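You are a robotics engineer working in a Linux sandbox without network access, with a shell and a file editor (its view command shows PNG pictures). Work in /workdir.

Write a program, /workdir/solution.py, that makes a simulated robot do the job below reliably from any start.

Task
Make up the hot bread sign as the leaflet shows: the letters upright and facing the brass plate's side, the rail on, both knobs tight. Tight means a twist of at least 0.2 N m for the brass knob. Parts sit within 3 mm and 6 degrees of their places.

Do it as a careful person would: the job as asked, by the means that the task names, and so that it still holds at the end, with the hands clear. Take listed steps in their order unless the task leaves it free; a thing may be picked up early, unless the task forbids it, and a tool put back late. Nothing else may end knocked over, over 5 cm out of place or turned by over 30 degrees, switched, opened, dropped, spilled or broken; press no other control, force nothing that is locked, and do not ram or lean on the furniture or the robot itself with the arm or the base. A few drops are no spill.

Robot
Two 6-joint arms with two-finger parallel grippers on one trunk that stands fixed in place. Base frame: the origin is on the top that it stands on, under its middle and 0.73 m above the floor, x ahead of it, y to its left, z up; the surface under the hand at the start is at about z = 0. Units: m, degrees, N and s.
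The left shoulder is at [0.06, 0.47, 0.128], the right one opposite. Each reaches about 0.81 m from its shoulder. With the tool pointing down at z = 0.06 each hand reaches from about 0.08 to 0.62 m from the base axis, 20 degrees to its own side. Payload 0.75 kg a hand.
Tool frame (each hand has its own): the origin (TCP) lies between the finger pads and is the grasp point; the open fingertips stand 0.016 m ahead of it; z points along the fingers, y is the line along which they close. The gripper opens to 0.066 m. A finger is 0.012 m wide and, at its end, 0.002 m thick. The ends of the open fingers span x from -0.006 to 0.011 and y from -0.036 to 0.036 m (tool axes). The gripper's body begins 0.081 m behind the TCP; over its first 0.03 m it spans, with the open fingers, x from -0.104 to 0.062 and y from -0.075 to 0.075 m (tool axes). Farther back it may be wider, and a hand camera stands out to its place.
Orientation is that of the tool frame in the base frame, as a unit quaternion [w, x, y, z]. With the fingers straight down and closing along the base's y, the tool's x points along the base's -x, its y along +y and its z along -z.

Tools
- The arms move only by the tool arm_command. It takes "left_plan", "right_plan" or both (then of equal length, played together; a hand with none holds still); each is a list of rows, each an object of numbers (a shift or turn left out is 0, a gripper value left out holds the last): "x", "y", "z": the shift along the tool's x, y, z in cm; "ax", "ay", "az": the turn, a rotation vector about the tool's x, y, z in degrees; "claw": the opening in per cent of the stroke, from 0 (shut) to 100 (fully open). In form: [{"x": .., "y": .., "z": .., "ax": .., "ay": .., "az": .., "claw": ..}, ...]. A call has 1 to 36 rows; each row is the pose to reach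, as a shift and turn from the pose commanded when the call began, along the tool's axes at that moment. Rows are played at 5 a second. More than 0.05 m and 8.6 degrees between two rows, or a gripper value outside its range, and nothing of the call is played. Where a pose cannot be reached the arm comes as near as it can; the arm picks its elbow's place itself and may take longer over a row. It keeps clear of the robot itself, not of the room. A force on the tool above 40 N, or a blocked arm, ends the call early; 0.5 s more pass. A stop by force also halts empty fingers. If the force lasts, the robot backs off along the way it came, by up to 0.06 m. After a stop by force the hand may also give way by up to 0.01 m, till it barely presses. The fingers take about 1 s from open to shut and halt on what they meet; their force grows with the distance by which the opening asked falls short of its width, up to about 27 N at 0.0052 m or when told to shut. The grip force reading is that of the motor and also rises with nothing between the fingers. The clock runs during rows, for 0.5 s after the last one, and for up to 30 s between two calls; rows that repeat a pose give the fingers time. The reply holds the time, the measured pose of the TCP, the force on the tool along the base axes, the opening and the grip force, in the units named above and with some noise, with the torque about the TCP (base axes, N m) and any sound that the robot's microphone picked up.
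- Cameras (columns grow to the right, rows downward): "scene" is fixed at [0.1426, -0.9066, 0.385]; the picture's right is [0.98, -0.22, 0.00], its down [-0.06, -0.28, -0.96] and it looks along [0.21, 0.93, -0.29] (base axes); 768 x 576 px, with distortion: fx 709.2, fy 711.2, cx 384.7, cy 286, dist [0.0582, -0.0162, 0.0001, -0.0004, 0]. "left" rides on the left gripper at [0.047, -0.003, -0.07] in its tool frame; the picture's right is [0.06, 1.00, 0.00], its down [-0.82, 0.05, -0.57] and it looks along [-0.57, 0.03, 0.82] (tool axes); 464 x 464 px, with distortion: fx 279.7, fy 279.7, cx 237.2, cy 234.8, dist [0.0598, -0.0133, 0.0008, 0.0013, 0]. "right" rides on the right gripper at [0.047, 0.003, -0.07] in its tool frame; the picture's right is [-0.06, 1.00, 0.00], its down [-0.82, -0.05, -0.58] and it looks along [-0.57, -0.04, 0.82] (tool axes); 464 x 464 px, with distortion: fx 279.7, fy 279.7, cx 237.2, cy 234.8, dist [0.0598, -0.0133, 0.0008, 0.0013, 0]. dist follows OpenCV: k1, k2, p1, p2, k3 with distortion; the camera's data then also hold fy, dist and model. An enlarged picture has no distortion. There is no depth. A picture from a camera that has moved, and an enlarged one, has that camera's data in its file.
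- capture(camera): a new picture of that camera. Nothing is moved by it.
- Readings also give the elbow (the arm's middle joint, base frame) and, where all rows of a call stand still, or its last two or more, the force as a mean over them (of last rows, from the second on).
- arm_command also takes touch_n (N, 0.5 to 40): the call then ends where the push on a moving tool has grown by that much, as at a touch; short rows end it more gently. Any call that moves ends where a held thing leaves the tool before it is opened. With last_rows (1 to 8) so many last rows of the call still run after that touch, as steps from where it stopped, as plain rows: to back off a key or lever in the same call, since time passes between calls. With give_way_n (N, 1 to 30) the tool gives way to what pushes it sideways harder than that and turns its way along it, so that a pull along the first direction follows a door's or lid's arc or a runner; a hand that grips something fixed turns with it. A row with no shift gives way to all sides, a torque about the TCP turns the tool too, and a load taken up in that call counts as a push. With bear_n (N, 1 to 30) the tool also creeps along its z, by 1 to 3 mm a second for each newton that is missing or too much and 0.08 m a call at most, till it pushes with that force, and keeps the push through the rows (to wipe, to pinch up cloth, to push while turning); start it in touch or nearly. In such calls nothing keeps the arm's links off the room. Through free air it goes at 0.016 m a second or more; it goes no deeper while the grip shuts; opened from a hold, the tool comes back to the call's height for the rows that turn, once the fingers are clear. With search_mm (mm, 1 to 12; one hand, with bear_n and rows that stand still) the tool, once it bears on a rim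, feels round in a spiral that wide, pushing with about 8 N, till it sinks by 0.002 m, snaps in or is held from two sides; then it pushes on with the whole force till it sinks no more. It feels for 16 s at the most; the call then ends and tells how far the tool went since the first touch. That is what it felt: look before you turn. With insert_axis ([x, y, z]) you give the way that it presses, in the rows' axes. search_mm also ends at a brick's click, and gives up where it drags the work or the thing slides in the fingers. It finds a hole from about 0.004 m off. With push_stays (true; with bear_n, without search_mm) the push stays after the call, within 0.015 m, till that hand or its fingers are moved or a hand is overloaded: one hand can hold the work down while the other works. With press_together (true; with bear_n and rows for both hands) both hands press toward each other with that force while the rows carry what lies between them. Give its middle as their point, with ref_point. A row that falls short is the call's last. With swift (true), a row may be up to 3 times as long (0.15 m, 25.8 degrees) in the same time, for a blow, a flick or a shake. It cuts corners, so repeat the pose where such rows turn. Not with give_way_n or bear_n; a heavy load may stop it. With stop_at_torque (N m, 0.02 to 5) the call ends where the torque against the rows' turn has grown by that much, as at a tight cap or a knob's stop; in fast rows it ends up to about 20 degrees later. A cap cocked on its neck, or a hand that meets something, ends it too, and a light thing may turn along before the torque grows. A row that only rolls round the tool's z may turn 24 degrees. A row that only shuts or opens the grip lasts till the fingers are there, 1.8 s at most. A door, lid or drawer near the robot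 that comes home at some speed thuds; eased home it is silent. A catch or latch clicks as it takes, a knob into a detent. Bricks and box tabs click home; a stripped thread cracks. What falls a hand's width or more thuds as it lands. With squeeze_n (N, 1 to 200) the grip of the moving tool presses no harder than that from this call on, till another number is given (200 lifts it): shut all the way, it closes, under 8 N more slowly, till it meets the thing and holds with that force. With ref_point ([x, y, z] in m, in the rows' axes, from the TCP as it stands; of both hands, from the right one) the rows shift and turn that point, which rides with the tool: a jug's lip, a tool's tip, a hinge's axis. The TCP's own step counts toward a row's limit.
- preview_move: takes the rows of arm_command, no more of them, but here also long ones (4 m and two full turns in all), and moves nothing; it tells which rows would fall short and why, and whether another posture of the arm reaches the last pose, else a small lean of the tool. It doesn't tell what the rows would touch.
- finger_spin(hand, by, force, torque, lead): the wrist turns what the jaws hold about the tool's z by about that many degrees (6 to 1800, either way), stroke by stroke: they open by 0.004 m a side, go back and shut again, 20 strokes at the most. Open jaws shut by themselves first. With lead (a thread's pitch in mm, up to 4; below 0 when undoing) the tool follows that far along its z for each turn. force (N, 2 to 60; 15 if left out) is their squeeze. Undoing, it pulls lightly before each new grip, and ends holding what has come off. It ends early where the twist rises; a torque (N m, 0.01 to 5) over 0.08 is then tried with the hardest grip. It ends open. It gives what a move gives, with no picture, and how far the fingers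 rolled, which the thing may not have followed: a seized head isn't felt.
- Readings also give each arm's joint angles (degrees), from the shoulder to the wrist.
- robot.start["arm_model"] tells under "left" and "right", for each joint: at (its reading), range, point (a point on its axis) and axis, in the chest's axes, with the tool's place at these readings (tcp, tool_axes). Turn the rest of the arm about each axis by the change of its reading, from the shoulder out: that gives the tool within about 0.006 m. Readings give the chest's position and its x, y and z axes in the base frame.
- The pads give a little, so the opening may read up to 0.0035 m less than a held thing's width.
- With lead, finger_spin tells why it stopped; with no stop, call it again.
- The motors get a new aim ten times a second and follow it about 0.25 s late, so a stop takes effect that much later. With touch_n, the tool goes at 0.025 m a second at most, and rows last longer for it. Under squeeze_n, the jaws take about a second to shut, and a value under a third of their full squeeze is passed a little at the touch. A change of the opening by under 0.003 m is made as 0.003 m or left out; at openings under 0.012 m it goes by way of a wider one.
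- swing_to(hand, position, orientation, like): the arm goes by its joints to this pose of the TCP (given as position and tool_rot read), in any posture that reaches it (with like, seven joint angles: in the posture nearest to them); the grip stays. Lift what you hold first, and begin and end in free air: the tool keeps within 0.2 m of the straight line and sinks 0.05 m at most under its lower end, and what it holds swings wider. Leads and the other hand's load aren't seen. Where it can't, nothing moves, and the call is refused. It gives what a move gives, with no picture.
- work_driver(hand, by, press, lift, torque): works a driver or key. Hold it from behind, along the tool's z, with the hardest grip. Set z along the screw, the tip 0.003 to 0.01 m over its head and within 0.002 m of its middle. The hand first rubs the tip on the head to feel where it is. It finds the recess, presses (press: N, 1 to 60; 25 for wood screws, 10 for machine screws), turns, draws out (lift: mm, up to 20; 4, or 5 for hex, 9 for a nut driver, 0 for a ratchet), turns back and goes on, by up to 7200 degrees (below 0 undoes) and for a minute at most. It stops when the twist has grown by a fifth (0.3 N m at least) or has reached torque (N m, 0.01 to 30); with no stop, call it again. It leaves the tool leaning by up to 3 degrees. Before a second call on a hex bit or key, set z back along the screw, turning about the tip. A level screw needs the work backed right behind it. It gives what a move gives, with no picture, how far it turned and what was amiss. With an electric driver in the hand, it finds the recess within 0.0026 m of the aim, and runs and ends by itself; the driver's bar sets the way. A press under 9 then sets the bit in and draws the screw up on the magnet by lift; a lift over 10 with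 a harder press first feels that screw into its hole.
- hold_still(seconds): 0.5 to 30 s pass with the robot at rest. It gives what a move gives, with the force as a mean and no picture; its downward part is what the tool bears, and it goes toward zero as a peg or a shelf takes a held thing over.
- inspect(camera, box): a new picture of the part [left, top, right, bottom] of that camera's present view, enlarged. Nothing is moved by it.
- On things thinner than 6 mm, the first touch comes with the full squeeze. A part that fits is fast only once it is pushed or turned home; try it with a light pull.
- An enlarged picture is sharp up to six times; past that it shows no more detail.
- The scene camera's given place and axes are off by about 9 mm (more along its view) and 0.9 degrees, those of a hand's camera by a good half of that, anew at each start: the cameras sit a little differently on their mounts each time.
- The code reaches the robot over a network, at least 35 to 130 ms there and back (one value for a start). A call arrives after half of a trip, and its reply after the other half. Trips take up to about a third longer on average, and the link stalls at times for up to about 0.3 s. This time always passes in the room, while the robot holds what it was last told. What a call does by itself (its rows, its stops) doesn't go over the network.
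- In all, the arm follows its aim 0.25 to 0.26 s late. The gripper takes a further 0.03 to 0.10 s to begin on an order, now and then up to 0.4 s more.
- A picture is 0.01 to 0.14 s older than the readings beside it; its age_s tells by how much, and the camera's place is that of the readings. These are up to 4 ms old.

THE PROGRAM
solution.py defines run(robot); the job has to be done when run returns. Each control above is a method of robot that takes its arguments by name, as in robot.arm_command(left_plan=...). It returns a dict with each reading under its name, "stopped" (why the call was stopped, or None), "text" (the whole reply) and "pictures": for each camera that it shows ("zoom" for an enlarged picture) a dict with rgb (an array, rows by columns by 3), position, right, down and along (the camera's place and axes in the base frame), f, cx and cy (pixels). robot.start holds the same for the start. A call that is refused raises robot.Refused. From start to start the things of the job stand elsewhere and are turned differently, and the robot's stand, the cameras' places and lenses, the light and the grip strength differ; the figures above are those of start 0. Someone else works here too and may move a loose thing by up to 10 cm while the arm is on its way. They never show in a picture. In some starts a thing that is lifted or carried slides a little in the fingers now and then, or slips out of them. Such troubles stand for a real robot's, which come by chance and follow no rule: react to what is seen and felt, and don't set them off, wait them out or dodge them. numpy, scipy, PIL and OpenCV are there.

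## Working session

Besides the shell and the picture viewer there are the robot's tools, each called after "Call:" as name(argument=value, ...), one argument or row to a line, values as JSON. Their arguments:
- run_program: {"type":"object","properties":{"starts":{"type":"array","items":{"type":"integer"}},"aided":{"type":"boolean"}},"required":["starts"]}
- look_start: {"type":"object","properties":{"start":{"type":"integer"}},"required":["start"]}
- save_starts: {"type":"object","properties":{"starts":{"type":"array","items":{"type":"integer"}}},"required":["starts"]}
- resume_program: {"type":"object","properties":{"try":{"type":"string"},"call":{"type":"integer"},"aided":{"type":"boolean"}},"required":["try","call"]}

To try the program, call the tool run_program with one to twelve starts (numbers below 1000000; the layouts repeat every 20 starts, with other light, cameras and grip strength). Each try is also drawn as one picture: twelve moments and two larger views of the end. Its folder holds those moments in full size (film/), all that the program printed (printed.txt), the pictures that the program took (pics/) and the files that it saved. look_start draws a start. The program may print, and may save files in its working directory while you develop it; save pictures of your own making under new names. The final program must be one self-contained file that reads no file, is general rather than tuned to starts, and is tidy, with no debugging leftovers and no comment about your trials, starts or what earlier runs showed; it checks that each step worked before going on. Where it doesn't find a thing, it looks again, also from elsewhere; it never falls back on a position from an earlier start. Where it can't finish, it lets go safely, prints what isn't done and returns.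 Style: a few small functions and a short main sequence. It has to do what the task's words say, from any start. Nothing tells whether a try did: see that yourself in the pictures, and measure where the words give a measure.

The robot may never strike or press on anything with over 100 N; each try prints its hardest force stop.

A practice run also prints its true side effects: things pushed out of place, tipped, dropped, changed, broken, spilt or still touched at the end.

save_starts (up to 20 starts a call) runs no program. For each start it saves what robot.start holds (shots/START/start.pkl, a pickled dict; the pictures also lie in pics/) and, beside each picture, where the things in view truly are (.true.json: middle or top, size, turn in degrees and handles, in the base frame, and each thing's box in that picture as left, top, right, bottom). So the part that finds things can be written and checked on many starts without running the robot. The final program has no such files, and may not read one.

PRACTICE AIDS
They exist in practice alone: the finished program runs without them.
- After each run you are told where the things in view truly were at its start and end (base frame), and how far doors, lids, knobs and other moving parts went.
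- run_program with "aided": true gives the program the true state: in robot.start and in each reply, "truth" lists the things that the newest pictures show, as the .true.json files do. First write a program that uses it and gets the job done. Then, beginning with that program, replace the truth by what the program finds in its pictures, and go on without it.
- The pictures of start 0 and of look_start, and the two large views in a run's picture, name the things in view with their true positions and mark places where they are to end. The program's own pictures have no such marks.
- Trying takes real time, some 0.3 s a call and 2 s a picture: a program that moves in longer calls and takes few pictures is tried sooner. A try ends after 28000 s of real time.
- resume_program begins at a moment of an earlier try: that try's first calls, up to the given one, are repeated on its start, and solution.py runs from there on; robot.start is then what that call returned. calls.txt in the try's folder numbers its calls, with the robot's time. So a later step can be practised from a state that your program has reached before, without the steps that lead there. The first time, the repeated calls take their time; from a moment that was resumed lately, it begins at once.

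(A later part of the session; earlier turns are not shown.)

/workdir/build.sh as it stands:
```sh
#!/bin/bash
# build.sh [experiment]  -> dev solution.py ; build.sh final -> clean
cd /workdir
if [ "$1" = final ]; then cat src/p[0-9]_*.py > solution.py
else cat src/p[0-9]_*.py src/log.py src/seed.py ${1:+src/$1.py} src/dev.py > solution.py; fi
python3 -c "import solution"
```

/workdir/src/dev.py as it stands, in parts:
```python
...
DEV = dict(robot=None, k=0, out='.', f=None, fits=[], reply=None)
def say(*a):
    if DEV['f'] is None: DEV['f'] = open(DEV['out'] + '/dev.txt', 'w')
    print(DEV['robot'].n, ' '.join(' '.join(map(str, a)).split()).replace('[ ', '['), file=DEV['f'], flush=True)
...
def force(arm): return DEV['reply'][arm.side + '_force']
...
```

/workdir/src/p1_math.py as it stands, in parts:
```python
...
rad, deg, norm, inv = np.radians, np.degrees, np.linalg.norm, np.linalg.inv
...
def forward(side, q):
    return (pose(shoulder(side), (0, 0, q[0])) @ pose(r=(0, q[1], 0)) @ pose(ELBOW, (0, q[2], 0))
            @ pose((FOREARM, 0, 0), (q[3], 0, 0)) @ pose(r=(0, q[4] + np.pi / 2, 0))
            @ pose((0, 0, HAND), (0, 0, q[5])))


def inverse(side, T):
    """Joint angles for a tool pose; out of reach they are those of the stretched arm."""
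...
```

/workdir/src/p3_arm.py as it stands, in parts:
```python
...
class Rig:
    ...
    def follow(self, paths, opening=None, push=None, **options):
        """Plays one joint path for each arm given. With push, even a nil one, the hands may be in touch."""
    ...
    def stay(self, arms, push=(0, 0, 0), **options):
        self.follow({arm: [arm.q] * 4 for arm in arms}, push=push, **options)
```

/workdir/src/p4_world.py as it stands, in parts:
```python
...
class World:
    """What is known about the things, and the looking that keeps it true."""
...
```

```bash
cd /workdir && cat src/p1_math.py src/p2_shapes.py
```

```text
"""Makes up the hot bread sign: nine letter tiles, the rail, two knobs.

The hand cameras fit the known outlines of the parts. One Kalman filter turns these fits into the
places of the parts and the errors of both arms, and every grip and every seat is steered by it.
"""
from collections import namedtuple
from itertools import product

import cv2
import numpy as np
from scipy.spatial import ConvexHull
from scipy.spatial.transform import Rotation

rad, deg, norm, inv = np.radians, np.degrees, np.linalg.norm, np.linalg.inv
MM = 0.001


class Trouble(Exception):
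    """A step did not go as planned."""


# ---------------------------------------------------------------- poses

def pose(p=(0, 0, 0), r=(0, 0, 0)):
    T, r = np.eye(4), np.asarray(r, float)
    T[:3, :3] = r if r.ndim == 2 else cv2.Rodrigues(r)[0]
    T[:3, 3] = p
    return T


def shift(x=0.0, y=0.0, z=0.0):
    """A shift in mm."""
    return pose(np.array([x, y, z]) * MM)


def turn(x=0.0, y=0.0, z=0.0):
    """A turn in degrees."""
    return pose(r=rad([x, y, z]))


def apply(T, points):
    return np.asarray(points) @ T[:3, :3].T + T[:3, 3]


def rotvec(T):
    return Rotation.from_matrix(T[:3, :3]).as_rotvec()


def twist(x):
    """The pose reached by the small screw motion x (shift, then rotation vector)."""
    return pose(pose(r=x[3:] / 2)[:3, :3] @ x[:3], x[3:])


def untwist(T):
    r = rotvec(T)
    return np.r_[pose(r=-r / 2)[:3, :3] @ T[:3, 3], r]


def between(A, B, part):
    D = inv(A) @ B
    return A @ pose(D[:3, 3] * part, rotvec(D) * part)


def adjoint(T):
    """Rewrites a screw motion from the frame T into the frame that T is given in."""
    R = T[:3, :3]
    return np.block([[R, np.cross(T[:3, 3], R.T).T], [np.zeros((3, 3)), R]])


def downward(x, y, z, yaw, tilt=0):
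    """Tool pose with the fingers down and the camera looking toward yaw; tilt swings the fingers that way."""
    return shift(x, y, z) @ turn(z=yaw) @ turn(y=180 - tilt)


def heading(T):
    return deg(np.arctan2(T[1, 0], T[0, 0]))


def spread(mm, degrees):
    """Covariance of a pose from its standard deviations."""
    return np.diag(np.r_[np.broadcast_to(mm, 3) * MM, rad(np.broadcast_to(degrees, 3))] ** 2)


# ---------------------------------------------------------------- kinematics

SIDE = {"left": 1, "right": -1}
ELBOW, FOREARM, HAND = np.array([0.05955, 0, 0.3]), 0.3, 0.1997
UPPER, CRANK = norm(ELBOW), np.arctan2(ELBOW[0], ELBOW[2])


def shoulder(side):
    return np.array([0.06, 0.47 * SIDE[side], 0.128])


def forward(side, q):
    return (pose(shoulder(side), (0, 0, q[0])) @ pose(r=(0, q[1], 0)) @ pose(ELBOW, (0, q[2], 0))
            @ pose((FOREARM, 0, 0), (q[3], 0, 0)) @ pose(r=(0, q[4] + np.pi / 2, 0))
            @ pose((0, 0, HAND), (0, 0, q[5])))


def inverse(side, T):
    """Joint angles for a tool pose; out of reach they are those of the stretched arm."""
    w = T[:3, 3] - HAND * T[:3, 2] - shoulder(side)
    d = np.clip(norm(w), 0.05, UPPER + FOREARM - 1e-6)
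    waist = np.arctan2(w[1], w[0])
    lean = np.arctan2(norm(w[:2]), w[2]) - np.arccos((UPPER**2 + d**2 - FOREARM**2) / (2 * UPPER * d)) - CRANK
    bend = np.arccos((d**2 - UPPER**2 - FOREARM**2) / (2 * UPPER * FOREARM)) + CRANK - np.pi / 2
    R = pose(r=(0, -lean - bend, 0)) @ pose(r=(0, 0, -waist)) @ T
    return np.array([waist, lean, bend, np.arctan2(R[1, 2], -R[2, 2]), np.arccos(np.clip(R[0, 2], -1, 1)),
                     np.arctan2(R[0, 1], -R[0, 0])])


def gravity(q):
    """Rough torque (N m) of the arm's own weight on each joint."""
    hand = 0.5 * (np.cos(q[1] + q[2]) * np.cos(q[4]) - np.sin(q[1] + q[2]) * np.sin(q[4]) * np.cos(q[3]))
    fore = 2.96 * np.cos(q[1] + q[2]) + hand
    return np.array([0, 5.6 * np.sin(q[1] + CRANK) + fore, fore, -0.5 * np.sin(q[3]) * np.sin(q[4]), hand, 0])


# ---------------------------------------------------------------- estimation

class Unknown:
    """Six uncertain numbers: a pose, or one value for each joint."""

    def __init__(self, value):
        self.value = value

    def move(self, x):
        self.value = self.value @ twist(x) if self.value.ndim == 2 else self.value + x


class Belief:
    """Kalman filter over a changing set of unknowns."""

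    def __init__(self):
        self.items, self.cov = [], np.zeros((0, 0))

    def rows(self, item):
        k = 6 * self.items.index(item)
        return slice(k, k + 6)

    def loosen(self, item, cov):
        if item not in self.items:
            self.items.append(item)
            self.cov = np.pad(self.cov, (0, 6))
        self.cov[self.rows(item), self.rows(item)] += cov

    def fix(self, item):
        if item in self.items:
            self.cov = np.delete(np.delete(self.cov, self.rows(item), 0), self.rows(item), 1)
            self.items.remove(item)

    def fade(self, item, keep, cov):
        """Forgets a part of what is known about a small pose error."""
        item.value = twist(keep * untwist(item.value))
        self.cov[self.rows(item)] *= keep
        self.cov[:, self.rows(item)] *= keep
        self.loosen(item, (1 - keep**2) * cov)

    def slope(self, model):
        back, columns = inv(model()), []
        for item, x in product(self.items, np.eye(6) * 1e-5):
            kept = item.value
            item.move(x)
            D = model() @ back
            columns.append(np.r_[D[:3, 3], D[2, 1], D[0, 2], D[1, 0]] / 1e-5)
            item.value = kept
        return np.array(columns).T

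    def correct(self, model, J, fitted, information):
        """Takes over a pose that was fitted with this belief as its prior."""
        S = J @ self.cov @ J.T + 1e-12 * np.eye(6)
        gain = self.cov @ J.T @ inv(S)
        for _ in range(3):
            x = gain @ untwist(fitted @ inv(model()))
            for item in self.items:
                item.move(x[self.rows(item)])
        self.cov -= gain @ (S - inv(inv(S) + information)) @ gain.T
        self.cov = (self.cov + self.cov.T) / 2


# ---------------------------------------------------------------- shapes (sizes in mm)

# Two ways in which the colour may change outward across an edge, each as weights of red, green and blue.
WOOD, HOLE = (-0.2, 0.6, 0.6, -2.0, 1.5, 0.7), (-1.8, 1.3, 0.9, 1.0, -0.3, -1.0)
IVORY, BRASS = (-0.3, 0.5, 0.8, 0.3, -0.5, -0.8), (-0.2, -0.9, 1.1) * 2
DARK = (0.5, 0.3, 0.2) * 2
POINT, TANGENT, OUTWARD, FACE_A, FACE_B = (slice(k, k + 3) for k in range(0, 15, 3))
TONE = slice(15, 21)


def edge(a, b, outward, faces, tone, step):
    """Samples along an edge. It shows where just one of its two faces looks toward the camera."""
    a, b = np.array(a, float), np.array(b, float)
    count = max(1, round(norm(b - a) / step))
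    points = a + np.outer((np.arange(count) + 0.7) / (count + 0.4), b - a)
    return np.c_[points * MM, np.tile([*(b - a) / norm(b - a), *outward, *faces[0], *faces[1], *tone], (count, 1))]


def mark(corners, normal, tone, step=3):
    """A closed outline on a face."""
    corners, out = np.array(corners, float), []
    for a, b in zip(corners, np.roll(corners, 1, 0)):
        outward = np.cross(b - a, normal) / norm(b - a)
        outward *= np.sign(outward @ (a - corners.mean(0)))
        out.append(edge(a, b, outward, (normal, (0, 0, 0)), tone, step))
    return np.vstack(out)


def box(x, y, z):
    return list(product(x, y, z))


def oblong(x, y, z, half_x, half_y):
    return [(x + i * half_x, y + j * half_y, z) for i, j in ((-1, -1), (1, -1), (1, 1), (-1, 1))]


def rings(x, *profile, count=24):
    return [(x + r * np.cos(a), r * np.sin(a), z) for r, z in profile for a in np.arange(count) * 2 * np.pi / count]


class Shape:
    """Convex solids, each given as (corners, tone), and marks on them."""

    def __init__(self, solids, marks=(), step=5):
        self.solids, edges = [], list(marks)
        for corners, tone in solids:
            hull = ConvexHull(corners)
            normals = hull.equations[:, :3]
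            self.solids.append(np.unique(hull.equations.round(5), axis=0) * (1, 1, 1, MM))
            for i, k in product(range(len(normals)), range(3)):
                j = hull.neighbors[i, k]
                if i < j and normals[i] @ normals[j] < 0.999:
                    ends = hull.points[np.delete(hull.simplices[i], k)]
                    edges.append(edge(*ends, normals[i] + normals[j], normals[[i, j]], tone, step))
        self.edges = np.vstack(edges)
        self.low, self.high = self.edges[:, POINT].min(0), self.edges[:, POINT].max(0)
        self.middle = (self.low + self.high) / 2

    def gap(self, points):
        """About how far the nearest of the points is from the shape."""
        return min((points @ planes[:, :3].T + planes[:, 3]).max(1).min() for planes in self.solids)

    def hides(self, points, eye):
        hidden = np.zeros(len(points), bool)
        for planes in self.solids:
            start, end = (p @ planes[:, :3].T + planes[:, 3] + 0.2 * MM for p in (points, eye))
            crossing = start / (start - end + 1e-12)
            hidden |= np.where(end < start, crossing, 0).max(1) < np.where(end < start, 1, crossing).min(1)
        return hidden


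# Each part has x along its length, its front toward -y and its underside at z = 0.
WORD = "PÃOQUENTE"
SLOT_X = [36 * (k - 4) + (11 if k > 2 else -11) for k in range(9)]
RACK_SEATS = [(x, y, z) for y, z in ((-30, 6), (30, 26)) for x in (-46, 0, 46)]
POST_X, BASE_TOP, SLOT_FLOOR, POST_SHOULDER, POST_TIP = 192, 28, 16, 69.5, 96.5

BASE = Shape([(box((-212, 212), (-38, 38), (1.4, BASE_TOP)), WOOD)]
             + [(rings(s * POST_X, (7, BASE_TOP), (7, POST_SHOULDER)), BRASS) for s in (-1, 1)]
             + [(rings(s * POST_X, (2.95, POST_SHOULDER), (2.95, 95.3), (1.9, POST_TIP), count=12), BRASS)
                for s in (-1, 1)],
             [mark(oblong(x, 0, BASE_TOP, 16.3, 4.3), (0, 0, 1), DARK) for x in SLOT_X])
RACK = Shape([(box((-74, 74), (-60, 0), (0, 16)), WOOD), (box((-74, 74), (0, 60), (0, 36)), WOOD)])
RACK.edges = RACK.edges[np.abs(RACK.edges[:, 1]) > MM]
TILE = Shape([(box((-16, 16), (-2.8, 2.8), (1.2, 56.8)) + box((-14.8, 14.8), (-4, 4), (1.2, 56.8))
               + box((-14.8, 14.8), (-2.8, 2.8), (0, 58)), IVORY)], step=2.2)
RAIL = Shape([(box((-208, 208), (-13, 13), (0, 16)), WOOD)],
             [mark(rings(s * POST_X, (3.6, 16), count=16), (0, 0, 1), HOLE) for s in (-1, 1)], step=4)
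KNOB = Shape([(rings(0, (8, 0), (8, 9)), BRASS),
              (rings(0, (12.6, 8), (12.6, 19.7), (8, 23.8), (4.5, 25.3), (1, 25.8)), BRASS)], step=1.7)
PALM = np.array(box((-104, 62), (-75, 75), (-200, -81))) * MM


def finger_edges(width):
    out = []
    for s in (-1, 1):
        near, far, root, tip, back = ((x, s * (width / MM / 2 + y), z) for x, y, z in (
            (8.68, -0.16, 16), (-1.24, -0.16, 16), (-20.08, 5.11, -35), (8.9, 1.21, 16), (15.91, 17.34, -20)))
        for a, b, outward, step in ((near, far, (0, -s, 0), 1.2), (far, root, (0, -s, 0), 2.5), (tip, back, (1, 0, 0), 2)):
            out.append(edge(a, b, outward, np.zeros((2, 3)), DARK, step))
    return np.vstack(out)


def finger_corners(width, s):
    corners = np.array([(9, 0, 16), (-1.5, 0, 16), (9, 1.5, 16), (16.5, 18, -21), (16, 3.5, -21), (21, 22, -30),
                        (21, 4.5, -30), (-22, 5.5, -40), (-22, 25, -40), (21, 25, -50), (21, 6, -50)]) * MM
    return (corners + (0, width / 2, 0)) * (1, s, 1)


# ---------------------------------------------------------------- pictures

# The share of the edge samples in view that lie on an edge, their count, the correction and how sure it is.
Fit = namedtuple("Fit", "share count x information")
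NO_FIT = Fit(0.0, 0, np.zeros(6), np.zeros((6, 6)))


def evidence(fit):
    return (fit.share - 0.3) * fit.count


class View:
    """One picture of a hand camera."""

    def __init__(self, picture):
        self.rgb = picture["rgb"].astype(np.float32)
        self.focal = np.array([picture["f"], picture.get("fy", picture["f"])])
        self.centre = np.array([picture["cx"], picture["cy"]])
        self.dist = picture.get("dist", np.zeros(5))
        axes = np.array([picture["right"], picture["down"], picture["along"]]).T
        self.reading = pose(picture["position"], Rotation.from_matrix(axes).as_matrix())
        self.clear = np.ones(self.rgb.shape[:2], np.uint8)

    def project(self, T, points):
        P = apply(T, points)
        x, y = (P[:, :2] / np.maximum(P[:, 2:], 1e-4)).T
        r = np.minimum(x * x + y * y, 2.0)
        k1, k2, p1, p2, k3 = self.dist
        g = 1 + r * (k1 + r * (k2 + r * k3)) + 2 * (p1 * y.clip(-2, 2) + p2 * x.clip(-2, 2))
        return (np.c_[x * g + p2 * r, y * g + p1 * r] * self.focal + self.centre).clip(-9000, 9000)

    def cover(self, T, corners, margin):
        ahead = corners[apply(T, corners)[:, 2] > 0.005]
        if len(ahead):
            outline = cv2.convexHull(self.project(T, ahead).astype(np.int32))
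            cv2.fillConvexPoly(self.clear, outline, 0)
            cv2.polylines(self.clear, [outline], True, 0, 2 * margin)

    def shows(self, pixels):
        last = np.array(self.clear.shape[::-1]) - 1
        u, v = pixels.clip(0, last).round().astype(int).T
        return (pixels > 3).all(1) & (pixels < last - 3).all(1) & (self.clear[v, u] > 0)

    def colours(self, pixels):
        return cv2.remap(self.rgb, pixels.astype(np.float32), None, cv2.INTER_LINEAR, borderMode=cv2.BORDER_REPLICATE)

    def match(self, T, edges, reach):
        """For each edge sample: the best edge pixel across it, the direction across, and how clear it is."""
        pixels = self.project(T, edges[:, POINT])
        along, out = (self.project(T, edges[:, POINT] + 1e-4 * edges[:, k]) - pixels for k in (TANGENT, OUTWARD))
        along /= norm(along, axis=1, keepdims=True) + 1e-12
        across = along[:, ::-1] * (-1, 1)
        across[(across * out).sum(1) < 0] *= -1
        steps = np.arange(-reach - 2, reach + 2.1, 0.5)
        line = pixels[:, None] + steps[:, None] * across[:, None]
        rgb = sum(self.colours(line + k * along[:, None]) for k in (-1, 0, 1)) / 3
        v = rgb @ edges[:, TONE].reshape(-1, 2, 3).transpose(0, 2, 1)
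        rise = (v[:, 3:-1] + v[:, 4:] - v[:, 1:-3] - v[:, :-4]).max(2) / 3
        before, at, after = rise[:, :-2], rise[:, 1:-1], rise[:, 2:]
        strength = np.minimum(at / (rgb[:, 3:-3].mean(2) + 12), 0.25) * ((at >= before) & (at > after))
        best = np.arange(len(edges)), (strength * np.exp(-0.5 * (steps[3:-3] / reach) ** 2)).argmax(1)
        fine = 0.25 * (after - before)[best] / np.maximum((2 * at - before - after)[best], 1e-6)
        offset = steps[3:-3][best[1]] + fine.clip(-0.5, 0.5)
        return pixels + offset[:, None] * across, across, ((strength[best] - 0.02) / 0.06).clip(0, 1)

    def fit(self, edges, prior, cov, x, reaches):
        """Pulls the pose twist(x) @ prior onto the picture."""
        stiffness = inv(cov)
        for reach in reaches:
            seen = edges[self.shows(self.project(twist(x) @ prior, edges[:, POINT]))]
            if len(seen) < 10:
                return NO_FIT
            hits, across, clarity = self.match(twist(x) @ prior, seen, reach)

            def gaps(y):
                return ((self.project(twist(y) @ prior, seen[:, POINT]) - hits) * across).sum(1)

            r, step = gaps(x), np.zeros(6)
            J = np.array([(gaps(x + d) - r) / 1e-5 for d in np.eye(6) * 1e-5]).T
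            for softness in (1, 0.5, 0.3, 0.25):
                weight = 0.5 * clarity / (1 + ((r + J @ step) / max(softness * reach, 1.0)) ** 2) ** 2
                information = (J.T * weight) @ J
                step = -np.linalg.solve(information + stiffness, J.T @ (weight * r) + stiffness @ x)
            x = x + step
        share = (clarity * (np.abs(r + J @ step) < 1.2)).mean() - 0.002 * x @ stiffness @ x
        return Fit(share, len(seen), x, information)

    def search(self, outline, prior, cov, scatter):
        """Fits an outline, a function of the pose, from as many guesses as their scatter calls for."""
        edges = outline(prior)
        pixels = self.project(prior, edges[:, POINT])
        seen = self.shows(pixels)
        if seen.sum() < 10:
            return NO_FIT
        guesses = np.random.default_rng(0).normal(size=(40, 6)) @ np.linalg.cholesky(scatter).T
        guesses[0] = 0
        blur = np.mean([norm(self.project(twist(x) @ prior, edges[seen, POINT]) - pixels[seen], axis=1)
                        for x in guesses[1:9]])
        thinned = edges[::1 + seen.sum() // 200]
        best = max((self.fit(thinned, prior, cov, x, (10, 6, 3) if blur > 3 else (5, 3))
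                    for x in guesses[:1 + int(blur**2 / 4)]), key=evidence)
        for reach in (32, 20, 12) if blur > 6 else ():
            best = max(best, self.fit(thinned, prior, cov, best.x, (reach, reach, 10, 6, 3)), key=evidence)
        return self.fit(outline(twist(best.x) @ prior), prior, cov, best.x, (4, 3, 2))
```

```bash
cd /workdir && cat src/p3_arm.py src/p4_world.py
```

```text
# ---------------------------------------------------------------- arms

STROKE = 0.066
STIFFNESS = np.array([43, 265, 227, 78, 37, 10.4])
PLAY = spread(0.5, 0.15)


class Arm:
    """One arm: where its tool truly is, and which aims take it to a wanted pose."""

    def __init__(self, side, belief):
        self.side, self.belief = side, belief
        self.offset, self.flex = Unknown(np.zeros(6)), Unknown(np.zeros(6))
        self.play, self.mount, self.grip = (Unknown(np.eye(4)) for _ in range(3))
        belief.loosen(self.offset, np.diag(rad([1.3, 1.0, 1.3, 2.5, 2.5, 3.5]) ** 2))
        belief.loosen(self.flex, np.diag(rad([0.01, 0.08, 0.2, 0.5, 0.5, 0.01]) ** 2))
        belief.loosen(self.play, PLAY)
        belief.loosen(self.mount, spread((3.5, 3.5, 7), 0.4))
        self.q = self.width = self.aim = self.goal = self.lens = self.load = None
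        self.drive, self.trim, self.push = np.zeros(6), np.zeros((2, 6)), np.zeros(3)

    def pose(self):
        return forward(self.side, self.q + self.offset.value + self.flex.value * gravity(self.q)) @ self.play.value

    def tip(self):
        """The pose of the part that the hand holds or is about to take; without one, that of the tool."""
        return self.pose() @ self.grip.value

    def camera(self):
        return self.pose() @ self.lens @ self.mount.value

    def joints(self, T):
        """The readings at which the tip truly has this pose."""
        q = inverse(self.side, T @ inv(self.play.value @ self.grip.value)) - self.offset.value
        return q - self.flex.value * gravity(q)

    def read(self, reply):
        w, x, y, z = reply[self.side + "_tool_rot"]
        q = inverse(self.side, pose(reply[self.side + "_position"], Rotation.from_quat([x, y, z, w]).as_matrix()))
        if self.q is not None:
            self.belief.fade(self.play, np.exp(-norm(q - self.q) / 0.5), PLAY)
        self.q, self.width = q, reply[self.side + "_width"]

    def lead(self, q):
        """How far the aim has to lie beyond q to make up for sag and for friction."""
        load = gravity(q)
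        sag = rad([0, 0.17, 0.45, 0, 0, 0]) + rad([0, 0.195, 0, 0.5, 0.8, 0]) * load
        friction = rad([0.13, 0.58, 0.4, 0.14, 0.18, 0.22]) + rad([0, 0.1, 0, 0, 0, 0]) * np.abs(load)
        return friction * self.drive - sag + (self.trim * np.clip([self.drive, -self.drive], 0, 1)).sum(0)

    def aims(self, path, push=(0, 0, 0)):
        """Poses to command so that the joints follow this path while the fingertips come to push so hard (N)."""
        tips = [apply(forward(self.side, self.q + d), (0, 0, 0.04)) for d in np.eye(7, 6) * 1e-5]
        give = (np.array(tips[:6]) - tips[6]) / 1e-5 / STIFFNESS[:, None]
        self.drive, self.goal, out = np.zeros(6), self.q, []
        for q, force in zip(path, np.linspace(self.push, push, len(path) + 1)[1:]):
            self.drive, self.goal, self.push = (self.drive + (q - self.goal) / rad(0.08)).clip(-1, 1), q, force
            out.append(forward(self.side, q + self.lead(q) + give @ force))
        return out

    def learn(self):
        """Corrects the lead by what the last move through free air fell short."""
        short = (self.goal - self.q).clip(-0.01, 0.01)
        self.trim += 0.5 * short * np.array([self.drive > 0.9, self.drive < -0.9])

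    def way(self, T):
        """How far the tool has to go to bring the tip to T, with turns counted in."""
        D = inv(self.pose()) @ T @ inv(self.grip.value)
        return max(norm(D[:3, 3]), 0.2 * norm(rotvec(D)))

    def miss(self, T):
        """How many mm the part is off the pose T just beyond the fingertips, along the axes of T."""
        point = apply(inv(self.grip.value), (0, 0, 0.03))
        return (apply(inv(T) @ self.tip(), point) - point) / MM


def as_row(D):
    return dict(zip(("x", "y", "z", "ax", "ay", "az"), map(float, [*D[:3, 3] * 100, *deg(rotvec(D))])))


def row_length(D):
    """A move as a multiple of the longest row allowed."""
    only_rolls = np.allclose(D[:3, 2:], np.eye(4)[:3, 2:], atol=1e-9)
    return max(norm(D[:3, 3]) / 0.049, norm(rotvec(D)) / rad(23 if only_rolls else 8.4))


def subdivided(steps):
    """Puts rows in between so that no hand's row is too long; each step holds one pose for each hand."""
    out = []
    for before, after in zip(steps, steps[1:]):
        count = int(max(row_length(inv(A) @ B) for A, B in zip(before, after))) + 1
        out += [[between(A, B, (k + 1) / count) for A, B in zip(before, after)] for k in range(count)]
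    return out


class Rig:
    """Both arms and the calls that move them."""

    def __init__(self, robot, belief):
        self.robot = robot
        self.arms = [Arm(side, belief) for side in SIDE]
        self.call(lambda: robot.start)
        self.anchor(self.arms)

    def call(self, control, **arguments):
        try:
            reply = control(**arguments)
        except self.robot.Refused as refusal:
            raise Trouble(f"a call was refused: {refusal}") from None
        for arm in self.arms:
            arm.read(reply)
        return reply

    def anchor(self, arms):
        """Commands the present pose outright, since rows count from the commanded pose."""
        for arm in arms:
            arm.aim = arm.aims([arm.q])[0]
            x, y, z, w = Rotation.from_matrix(arm.aim[:3, :3]).as_quat().tolist()
            a, s = deg(arm.q).tolist(), -SIDE[arm.side]
            self.call(self.robot.swing_to, hand=arm.side, position=arm.aim[:3, 3].tolist(), orientation=[w, x, y, z],
                      like=[s * a[0], a[1], 0, a[2] + 90, s * a[3], a[4], s * a[5]])

    def follow(self, paths, opening=None, push=None, **options):
        """Plays one joint path for each arm given. With push, even a nil one, the hands may be in touch."""
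        count = max(map(len, paths.values()))
        aims = [[arm.aim] + arm.aims(path + path[-1:] * (count - len(path)), (0, 0, 0) if push is None else push)
                for arm, path in paths.items()]
        rows = subdivided(list(zip(*aims)))
        claw = {} if opening is None else {"claw": float(100 * opening / STROKE)}
        for k in range(0, len(rows), 36):
            for i, arm in enumerate(paths):
                options[arm.side + "_plan"] = [as_row(inv(arm.aim) @ row[i]) | claw for row in rows[k:k + 36]]
                arm.aim = rows[k:k + 36][-1][i]
            stopped = self.call(self.robot.arm_command, **options)["stopped"]
            if stopped:
                break
        if stopped or any(np.abs(arm.goal - arm.q).max() > rad(6) for arm in paths):
            self.anchor(paths)
            raise Trouble(f"the arm fell short: {stopped}")
        for arm in paths if push is None else ():
            arm.learn()

    def glide(self, goals, step, **options):
        count = int(max(arm.way(T) for arm, T in goals.items()) / (step * MM)) + 1
        self.follow({arm: [arm.joints(between(arm.tip(), T, (k + 1) / count)) for k in range(count)]
                     for arm, T in goals.items()}, **options)

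    def move(self, arms, T, step=20, **options):
        """Takes the tip of each arm straight to T, in rows of so many mm."""
        self.glide(dict.fromkeys(arms, T), step, **options)

    def lift(self, arms, mm, step=20, **options):
        self.glide({arm: shift(z=mm) @ arm.tip() for arm in arms}, step, **options)

    def sweep(self, arm, T, **options):
        """Takes the tip to T by turning every joint evenly."""
        end = arm.joints(T)
        count = int(norm((end - arm.q) * (1.5, 1.3, 1, 1, 1, 1)) / rad(7)) + 1
        self.follow({arm: list(np.linspace(arm.q, end, count + 1)[1:])}, **options)

    def settle(self, arms, T, within, tries=5):
        """Moves until each tip is within so many mm of T."""
        for _ in range(tries):
            off = [arm for arm in arms if norm(arm.miss(T) / within) > 1 or arm.way(T) > 0.005]
            if off:
                self.move(off, T, step=8)

    def stay(self, arms, push=(0, 0, 0), **options):
        self.follow({arm: [arm.q] * 4 for arm in arms}, push=push, **options)


# ---------------------------------------------------------------- the things on the table

PUSHED, SLIPPED = spread((8, 8, 0), (0, 0, 3)), spread((3, 0.7, 5), (2, 9, 2))


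class Thing:
    """A part, placed on the table (no holder), in another part or in a hand."""

    def __init__(self, name, shape):
        self.name, self.shape, self.holder, self.place = name, shape, None, Unknown(None)

    def pose(self):
        return self.holder.pose() @ self.place.value if self.holder else self.place.value

    def rides_on(self, other):
        return self is other or isinstance(self.holder, Thing) and self.holder.rides_on(other)


class World:
    """What is known about the things, and the looking that keeps it true."""

    def __init__(self, robot):
        self.belief = Belief()
        self.rig = Rig(robot, self.belief)
        self.things = []

    def put(self, thing, holder, place, cov=None):
        """Notes a thing's place; without cov it counts as exact."""
        self.belief.fix(thing.place)
        thing.holder, thing.place = holder, Unknown(place)
        if thing not in self.things:
            self.things.append(thing)
        if cov is not None:
            self.doubt(thing, cov)

    def doubt(self, thing, cov):
        """Allows for a move along the holder's axes; in a hand, turns are about the grasp point."""
        place = thing.place.value
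        A = adjoint(inv(place) if isinstance(thing.holder, Arm) else pose(r=place[:3, :3].T))
        self.belief.loosen(thing.place, A @ cov @ A.T)

    def look(self, arm):
        view = View(self.rig.robot.capture(camera=arm.side)["pictures"][arm.side])
        view.arm = arm
        if arm.lens is None:
            arm.lens = inv(forward(arm.side, arm.q)) @ view.reading
            self.measure(view, lambda: inv(arm.lens @ arm.mount.value), lambda T: finger_edges(arm.width))[1]()
        arm.q = inverse(arm.side, view.reading @ inv(arm.lens))
        if arm.load:
            arm.load.holder, arm.load.place = arm, arm.grip
        for hand in self.rig.arms:
            for corners in [finger_corners(hand.width, s) for s in (-1, 1)] + [PALM] * (hand is not arm):
                view.cover(inv(arm.camera()) @ hand.pose(), corners, 3)
        return view

    def outline(self, thing, T):
        """The edge samples of a thing and of what sits in it that a camera sees, in the thing's frame."""
        eye, out = inv(T)[:3, 3], []
        frames = {other: inv(thing.pose()) @ other.pose() for other in self.things}
        for part in (other for other in self.things if other.rides_on(thing)):
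            E = part.shape.edges.copy()
            E[:, :15] = (E[:, :15].reshape(-1, 3) @ frames[part][:3, :3].T).reshape(-1, 15)
            E[:, POINT] += frames[part][:3, 3]
            a, b = (((eye - E[:, POINT]) * E[:, face]).sum(1) > 0 for face in (FACE_A, FACE_B))
            out.append(E[a != b])
        E = np.vstack(out)
        for other, frame in frames.items():
            E = E[~other.shape.hides(apply(inv(frame), E[:, POINT]), apply(inv(frame), eye))]
        return E

    def measure(self, view, model, outline, scatter=None):
        """Fits the pose that model() foretells. Gives the fit and a function that takes it into the belief."""
        J, prior = self.belief.slope(model), model()
        cov = J @ self.belief.cov @ J.T + 1e-12 * np.eye(6)
        scatter = cov if scatter is None else adjoint(prior) @ scatter @ adjoint(prior).T
        fit = view.search(outline, prior, cov, scatter)
        return fit, lambda: self.belief.correct(model, J, twist(fit.x) @ prior, fit.information)

    def fit(self, view, thing, scatter=None):
        return self.measure(view, lambda: inv(view.arm.camera()) @ thing.pose(),
                            lambda T: self.outline(thing, T), scatter)

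    def sees(self, view, thing, least=0.55):
        """Fits a thing in a fresh picture. Where it fits clearly better some way off, it has moved."""
        fit, accept = self.fit(view, thing)
        if 0 < fit.share < 0.85:
            kept = list(self.belief.items), self.belief.cov.copy()
            self.doubt(thing, SLIPPED if isinstance(thing.holder, Arm) else PUSHED)
            wide, accept_wide = self.fit(view, thing)
            if wide.share > max(fit.share + 0.1, least + 0.1):
                fit, accept = wide, accept_wide
            else:
                self.belief.items, self.belief.cov = kept
        if fit.share >= least:
            accept()
        return fit.share >= least
```

```bash
cd /workdir && cat src/dev.py src/log.py src/seed.py src/e9.py; cat replay.py util.py mont.py crop.py
```

```text
# DEV ----------------------------------------------------------------
import os, sys
np.set_printoptions(precision=2, suppress=True, linewidth=200)
DEV = dict(robot=None, k=0, out='.', f=None, fits=[], reply=None)
def say(*a):
    if DEV['f'] is None: DEV['f'] = open(DEV['out'] + '/dev.txt', 'w')
    print(DEV['robot'].n, ' '.join(' '.join(map(str, a)).split()).replace('[ ', '['), file=DEV['f'], flush=True)
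def fmt(T): return f"{(T[:3, 3] * 1000).round(1)} {Rotation.from_matrix(T[:3, :3]).as_euler('xyz', True).round(1)}"
def force(arm): return DEV['reply'][arm.side + '_force']
def overlay(view, T, E, k=2):
    if not hasattr(view, 'img'):
        view.img = cv2.resize((255 * (view.rgb[:, :, ::-1] / 255).clip(0, 1) ** 0.7).astype(np.uint8), None, fx=k, fy=k, interpolation=cv2.INTER_CUBIC)
        cs = cv2.findContours(cv2.resize(view.clear, None, fx=k, fy=k), cv2.RETR_LIST, cv2.CHAIN_APPROX_SIMPLE)[0]
        cv2.drawContours(view.img, cs, -1, (255, 128, 0), 1)
    px = view.project(T, E[:, :3]); ok = view.shows(px)
    if ok.sum() > 1:
        h, n, w = view.match(T, E[ok], 2); good = (w > .3) & (norm(h - px[ok], axis=1) < 1.2)
        for (u, v), g in zip((px[ok] + 0.5) * k - 0.5, good): cv2.circle(view.img, (int(round(u)), int(round(v))), 1, (0, 255, 0) if g else (0, 0, 255), -1)
    cv2.imwrite(f"{DEV['out']}/f{DEV['robot'].n:03d}.jpg", view.img, [1, 80])
_measure = World.measure
def measure(self, view, model, outline, scatter=None):
    t = _time.time(); prior = model(); fit, accept = _measure(self, view, model, outline, scatter)
    DEV['fits'].append(f"{fit.share:.2f}/{fit.count}")
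    def acc():
        DEV['fits'].append('d' + fmt(inv(prior) @ twist(fit.x) @ prior)); accept(); overlay(view, model(), outline(model()))
    return fit, acc
World.measure = measure
_sees = World.sees
def sees(self, view, thing, *a, **k):
    DEV['fits'] = []; r = _sees(self, view, thing, *a, **k)
    if not r: T = inv(view.arm.camera()) @ thing.pose(); overlay(view, T, self.outline(thing, T))
    say(view.arm.side[0], 'sees' if r else 'MISSES', thing.name, *DEV['fits'], '->', fmt(thing.place.value))
    return r
World.sees = sees
_call = Rig.call
def call(self, control, **k):
    r = DEV['reply'] = _call(self, control, **k)
    extra = {a: b for a, b in r.items() if not a.startswith(('left_', 'right_', 'chest', 'left joints', 'right joints')) and a not in ('t', 'text', 'pictures', 'truth', 'arm_model') and b is not None}
    if extra: say('REPLY', extra)
    return r
Rig.call = call
def _trouble(self, *a): Exception.__init__(self, *a); say('TROUBLE', *a)
Trouble.__init__ = _trouble
def calib(arm): say('calib', arm.side, deg(arm.offset.value), deg(arm.flex.value), fmt(arm.mount.value), 'play', fmt(arm.play.value))
_follow = Rig.follow
def follow(self, *a, **k):
    try: _follow(self, *a, **k)
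    except Trouble as e:
        if not (hasattr(type(DEV['robot']), 'replay') and str(e).endswith('None')): raise
Rig.follow = follow
_run = run
def run(robot):
    DEV['robot'] = robot if hasattr(type(robot), 'replay') else Logged(robot)
    t = _time.time(); c = _time.process_time()
    try: _run(DEV['robot'])
    finally: say('END real', round(_time.time() - t), 'cpu', round(_time.process_time() - c))
import pickle, time as _time
class Logged:
    def __init__(s, robot):
        s.r = robot; s.start = robot.start; s.Refused = robot.Refused; s.n = 0
        s.f = open('log.pkl', 'wb'); s.put('start', {}, robot.start)
    def put(s, name, kw, r):
        q = dict(r); q['pictures'] = {c: {k: (v if k != 'rgb' else cv2.imencode('.png', v)[1]) for k, v in p.items()} for c, p in r.get('pictures', {}).items()}
        pickle.dump((s.n, name, kw, q), s.f); s.f.flush()
    def note(s, name, **kw):
        pickle.dump((s.n, name, kw, {}), s.f); s.f.flush()
    def __getattr__(s, name):
        def call(**kw):
            s.n += 1
            r = getattr(s.r, name)(**kw)
            s.put(name, kw, r)
            return r
        return call
def seeded(robot):
    w = World(robot); rig = w.rig; seen = {}
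    for arm in rig.arms: rig.sweep(arm, downward(220, 300 * SIDE[arm.side], 360, 0, 8))
    for cam in ('left', 'right', 'scene'):
        for t in robot.capture(camera=cam)['truth']: seen[t['name'], round(t['centre'][0], 2), round(t['centre'][1], 2)] = t
    def get(name): return sorted([t for k, t in seen.items() if k[0] == name], key=lambda t: -t['centre'][1])
    def make(t, name, shape):
        th = Thing(name, shape); w.put(th, None, pose((*t['centre'][:2], t['foot_top_z'][0])) @ turn(z=t['yaw']), spread((3, 3, 0.1), (0.03, 0.03, 1))); return th
    base = make(get('sign base')[0], 'base', BASE)
    racks = [make(get(n)[0], 'rack', RACK) for n in ('letter q tile', 'letter p tile')]
    for r in racks: r.place.value = r.place.value @ shift(0, 30, -6)
    tiles = {}
    for r in racks:
        for k, s in enumerate(RACK_SEATS):
            tiles[r, k] = Thing(f'tile{k}', TILE); w.put(tiles[r, k], r, shift(*s))
    w.get, w.make = get, make
    return w, base, racks, tiles
def calibrate(w, arm, base):
    s = SIDE[arm.side]
    for T in (downward(180, 120 * s, 270, 0), downward(280, 240 * s, 200, -90 * s), downward(290, 80 * s, 150, -100 * s)):
        w.rig.sweep(arm, T); v = w.look(arm); w.sees(v, base)
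    calib(arm); w.rig.sweep(arm, downward(300, 300 * s, 250, 0))
def pick(w, grips, thing, opening):
    rig = w.rig; arms = list(grips); seen = thing.holder or thing
    for arm, G in grips.items():
        arm.grip = Unknown(inv(G)); rig.sweep(arm, shift(z=100) @ thing.pose(), opening=opening * MM); w.sees(w.look(arm), seen)
    rig.move(arms, shift(z=30) @ thing.pose())
    for arm in arms: w.sees(w.look(arm), seen)
    rig.settle(arms, thing.pose(), (1, 1, 1.5)); say('grasp err', [arm.miss(thing.pose()) for arm in arms])
    rig.stay(arms, opening=0); say('width', [arm.width for arm in arms])
    T = thing.pose(); w.belief.fix(thing.place)
    for arm in arms:
        arm.load, arm.grip = thing, Unknown(pose((inv(arm.pose()) @ T @ grips[arm])[:3, 3] * (1, 0, 1)) @ inv(grips[arm])); thing.holder, thing.place = arm, arm.grip; w.doubt(thing, spread((1, .6, 1), (1, 1.5, .7)))
    rig.lift(arms, 25, 5, push=(0, 0, 0)); rig.lift(arms, 90)
def drop(w, arms, thing, holder, place, opening):
    w.rig.stay(arms, opening=opening * MM)
    for arm in arms: w.belief.fix(arm.grip); arm.load, arm.grip = None, Unknown(np.eye(4))
    w.put(thing, holder, place, spread((1, 1, 3), 1))
    w.rig.lift(arms, 40)
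    for arm in arms: w.sees(w.look(arm), thing)
def run(robot):
    w = World(robot); rig = w.rig; arm = rig.arms[1]; A = [arm]
    def roll(to, step, **k):
        n = int(abs(to - deg(arm.q[5])) / step) + 1
        rig.follow({arm: list(np.linspace(arm.q, np.r_[arm.q[:5], rad(to)], n + 1))}, **k)
    def tq(): return round(float(np.array(DEV['reply']['right_wrist_torque']) @ forward('right', arm.q)[:3, 2]), 3)
    def log(n):
        r = DEV['reply']; say(n, r['t'], deg(arm.q[5]).round(1), 'lag', deg(inverse('right', arm.aim)[5] - arm.q[5]).round(2), tq(), r['right_position'], force(arm), arm.width, [(t['centre'], t['yaw']) for t in r['truth'] if t['name'] == 'sign base' or t['name'] == 'brass knob' and t['centre'][1] < 0])
    log('start')
    for k in range(11):
        rig.stay(A, opening=0.038); roll(-150, 22, push=(0, 0, 0)); rig.stay(A, opening=0)
        try: roll(150, 8, push=(0, 0, -7), stop_at_torque=0.1); log('stroke')
        except Trouble: log('stop'); break
    for k in range(14):
        roll(deg(arm.q[5]) + (1.2 if k < 4 else 2 if k < 9 else 3), 0.5, push=(0, 0, 0)); log('tight')
    rig.stay(A, opening=0.038); log('open')
import sys,os,shutil,importlib.util
from util import *
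class Done(BaseException): pass
class Replay:
    replay=True
    class Refused(Exception): pass
    def __init__(s,d,last=10**9):
        s.L=[e for e in load(d) if e[3]]; s.i=0; s.n=0; s.start=s.get(0); s.last=last
    def get(s,i):
        e=s.L[i]; r=dict(e[3]); r['pictures']={c:pic(e,c) for c in r['pictures']}; s.n=e[0]; return r
    def note(s,*a,**k): pass
    def __getattr__(s,name):
        def call(**kw):
            if s.i+1>=len(s.L) or s.n>=s.last: raise Done
            if name in('capture','inspect'):
                s.i+=1
                while s.L[s.i][1]!=name:
                    s.i+=1
                    if s.i>=len(s.L): raise Done
                if s.L[s.i][2]['camera']!=kw['camera']: print('diverged at',s.n); raise Done
            elif s.L[s.i+1][1]==name: s.i+=1
            else: return s.get(max(i for i in range(s.i+1) if 'left_width' in s.L[i][3]))
            return s.get(s.i)
        return call
def module(path):
    sp=importlib.util.spec_from_file_location('sol',path); m=importlib.util.module_from_spec(sp); sp.loader.exec_module(m); return m
def go(m,d,last=10**9,out='/tmp/rp'):
    shutil.rmtree(out,ignore_errors=True); os.makedirs(out); m.DEV.update(out=out,f=None,k=0)
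    try: m.run(Replay(d,last))
    except Done: pass
if __name__=='__main__':
    go(module('/workdir/solution.py'),sys.argv[1],int(sys.argv[2]) if len(sys.argv)>2 else 10**9)
import pickle,glob,cv2,numpy as np
np.set_printoptions(precision=2,suppress=True,linewidth=200)
def load(d):
    out=[]
    with open(d+'/log.pkl','rb') as f:
        while True:
            try: out.append(pickle.load(f))
            except EOFError: break
    return out
def pic(e,c=None):
    r=e[3]; p=dict(r['pictures'][c or list(r['pictures'])[0]]); p['rgb']=cv2.imdecode(p['rgb'],1)
    return p
import sys,cv2,numpy as np
def mont(files,out,cols,scale=1.0,label=True):
    ims=[cv2.imread(f) if isinstance(f,str) else f for f in files]
    h=max(i.shape[0] for i in ims); w=max(i.shape[1] for i in ims)
    rows=(len(ims)+cols-1)//cols
    M=np.zeros((rows*h,cols*w,3),np.uint8)
    for k,i in enumerate(ims):
        r,c=divmod(k,cols); M[r*h:r*h+i.shape[0],c*w:c*w+i.shape[1]]=i
        if label and isinstance(files[k],str): cv2.putText(M,files[k].split('/')[-1][:-4],(c*w+4,r*h+int(14/scale)),0,0.45/scale,(0,255,255),1+(scale<0.7))
    if scale!=1: M=cv2.resize(M,None,fx=scale,fy=scale,interpolation=cv2.INTER_AREA if scale<1 else cv2.INTER_CUBIC)
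    cv2.imwrite(out,M)
if __name__=='__main__':
    mont(sys.argv[3:],'/workdir/pics/m.png',int(sys.argv[1]),float(sys.argv[2]))
import sys,cv2,numpy as np
from mont import mont
# crop.py dir size name:cx,cy (in 0..1)
d=sys.argv[1]; h=int(sys.argv[2]); ims=[]
for a in sys.argv[3:]:
    n,c=a.split(':'); im=cv2.imread(f'{d}/f{int(n):03d}.jpg'); x,y=[int(np.clip(float(v)*928,h,928-h)) for v in c.split(',')]
    i=cv2.resize(im[y-h:y+h,x-h:x+h],(480,480),interpolation=cv2.INTER_CUBIC); cv2.putText(i,n,(4,16),0,.6,(0,255,255),1); ims.append(i)
mont(ims,'pics/m.png',3)
```

```bash
cd /workdir && ls runs/014_start0 && cat runs/014_start0/printed.txt | tail -5; sed -n '255,270p' runs/014_start0/calls.txt | cut -c1-200; wc -l runs/014_start0/calls.txt; head -3 runs/014_start0/calls.txt | cut -c1-200
```

```text
calls.txt
dev.txt
film
film.png
log.pkl
printed.txt
solution.py
255 344.2 s arm_command
256 345.6 s arm_command
257 349.3 s arm_command
258 350.7 s arm_command
259 362.1 s arm_command
260 363.3 s arm_command
261 364.8 s arm_command
262 368.4 s arm_command
263 369.8 s arm_command
264 375.6 s arm_command
265 376.4 s swing_to
266 377.9 s arm_command
267 379.3 s arm_command
268 380.7 s arm_command
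269 382.1 s arm_command
270 384.0 s arm_command
280 runs/014_start0/calls.txt
1 0.8 s swing_to
2 1.6 s swing_to
3 6.3 s arm_command
```

```bash
cd /workdir && cat > src/e10.py <<'E'
def run(robot):
    w = World(robot); rig = w.rig; arm = rig.arms[1]; A = [arm]
    def roll(to, step, **k):
        n = int(abs(to - deg(arm.q[5])) / step) + 1
        rig.follow({arm: list(np.linspace(np.r_[q0[:5], arm.q[5]], np.r_[q0[:5], rad(to)], n + 1))[1:]}, **k)
    def tq(): return round(float(np.array(DEV['reply']['right_wrist_torque']) @ forward('right', arm.q)[:3, 2]), 3)
    def log(n):
        r = DEV['reply']; say(n, r['t'], deg(arm.q[5]).round(1), 'lag', deg(inverse('right', arm.aim)[5] - arm.q[5]).round(2), tq(), r['right_position'], force(arm), arm.width, r['right_grasp_force'], [(t['centre'], t['yaw']) for t in r['truth'] if t['name'] == 'sign base' or t['name'] == 'brass knob' and t['centre'][1] < 0])
    log('start'); q0 = arm.q.copy()
    rig.stay(A, opening=0.038); roll(-150, 22, push=(0, 0, 0)); rig.stay(A, opening=0)
    roll(-100, 8, push=(0, 0, 0)); log('stroke')
    try:
        for a in np.arange(-96, 10, 4):
            roll(a, 1, push=(0, 0, 0)); log('tight')
    except Trouble: log('stop')
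    rig.stay(A, opening=0.038); log('open')
E
./build.sh e10
```

```text
(no output)
```

Call:
resume_program(
  try="014_start0",
  call=260,
  aided=true,
)

```text
start 0: the program ran to its end; ended at 415 s after 31 calls; force stops 0; side effects: none; picture: runs/015_start0/film.png
truly, at the start (base frame, m): sign base middle [0.291, 0.0, 0.048], turned -84.0 degrees; letter e tile middle [0.231, 0.373, 0.035], turned -67.0 degrees; letter q tile middle [0.249, 0.33, 0.035], turned -67.0 degrees; letter t tile middle [0.286, 0.396, 0.055], turned -67.0 degrees; letter n tile middle [0.304, 0.354, 0.055], turned -67.0 degrees; letter u tile middle [0.227, -0.301, 0.035], turned -85.0 degrees; letter p tile middle [0.231, -0.347, 0.035], turned -85.0 degrees; letter o tile middle [0.287, -0.296, 0.055], turned -85.0 degrees; letter e tile middle [0.29, -0.342, 0.055], turned -85.0 degrees; accented letter a tile middle [0.294, -0.388, 0.055], turned -85.0 degrees; sign rail middle [0.438, -0.003, 0.026], turned -89.0 degrees; brass knob middle [0.512, 0.215, 0.013], turned -165.0 degrees; brass knob middle [0.52, -0.387, 0.013], turned -123.0 degrees; letter r tile middle [0.234, -0.393, 0.035], turned -85.0 degrees; letter block middle [0.261, -0.345, 0.018], turned -85.0 degrees; letter f tile middle [0.322, 0.312, 0.055], turned -67.0 degrees
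truly, at the end (base frame, m): sign base middle [0.299, 0.006, 0.048], turned -85.0 degrees; letter e tile middle [0.231, 0.373, 0.035], turned -67.0 degrees; letter q tile middle [0.249, 0.33, 0.035], turned -67.0 degrees; letter t tile middle [0.286, 0.396, 0.055], turned -67.0 degrees; letter n tile middle [0.304, 0.354, 0.055], turned -67.0 degrees; letter u tile middle [0.227, -0.301, 0.035], turned -85.0 degrees; letter p tile middle [0.231, -0.347, 0.035], turned -85.0 degrees; letter o tile middle [0.287, -0.296, 0.055], turned -85.0 degrees; letter e tile middle [0.29, -0.342, 0.055], turned -85.0 degrees; accented letter a tile middle [0.294, -0.388, 0.055], turned -85.0 degrees; sign rail middle [0.3, 0.006, 0.078], turned -85.0 degrees; brass knob middle [0.49, 0.16, 0.013], turned -166.0 degrees; brass knob middle [0.314, -0.185, 0.098], turned -171.0 degrees; letter a tile middle [0.267, 0.288, 0.035], turned -67.0 degrees; letter f tile middle [0.322, 0.312, 0.055], turned -67.0 degrees; letter block middle [0.261, -0.345, 0.018], turned -85.0 degrees
```

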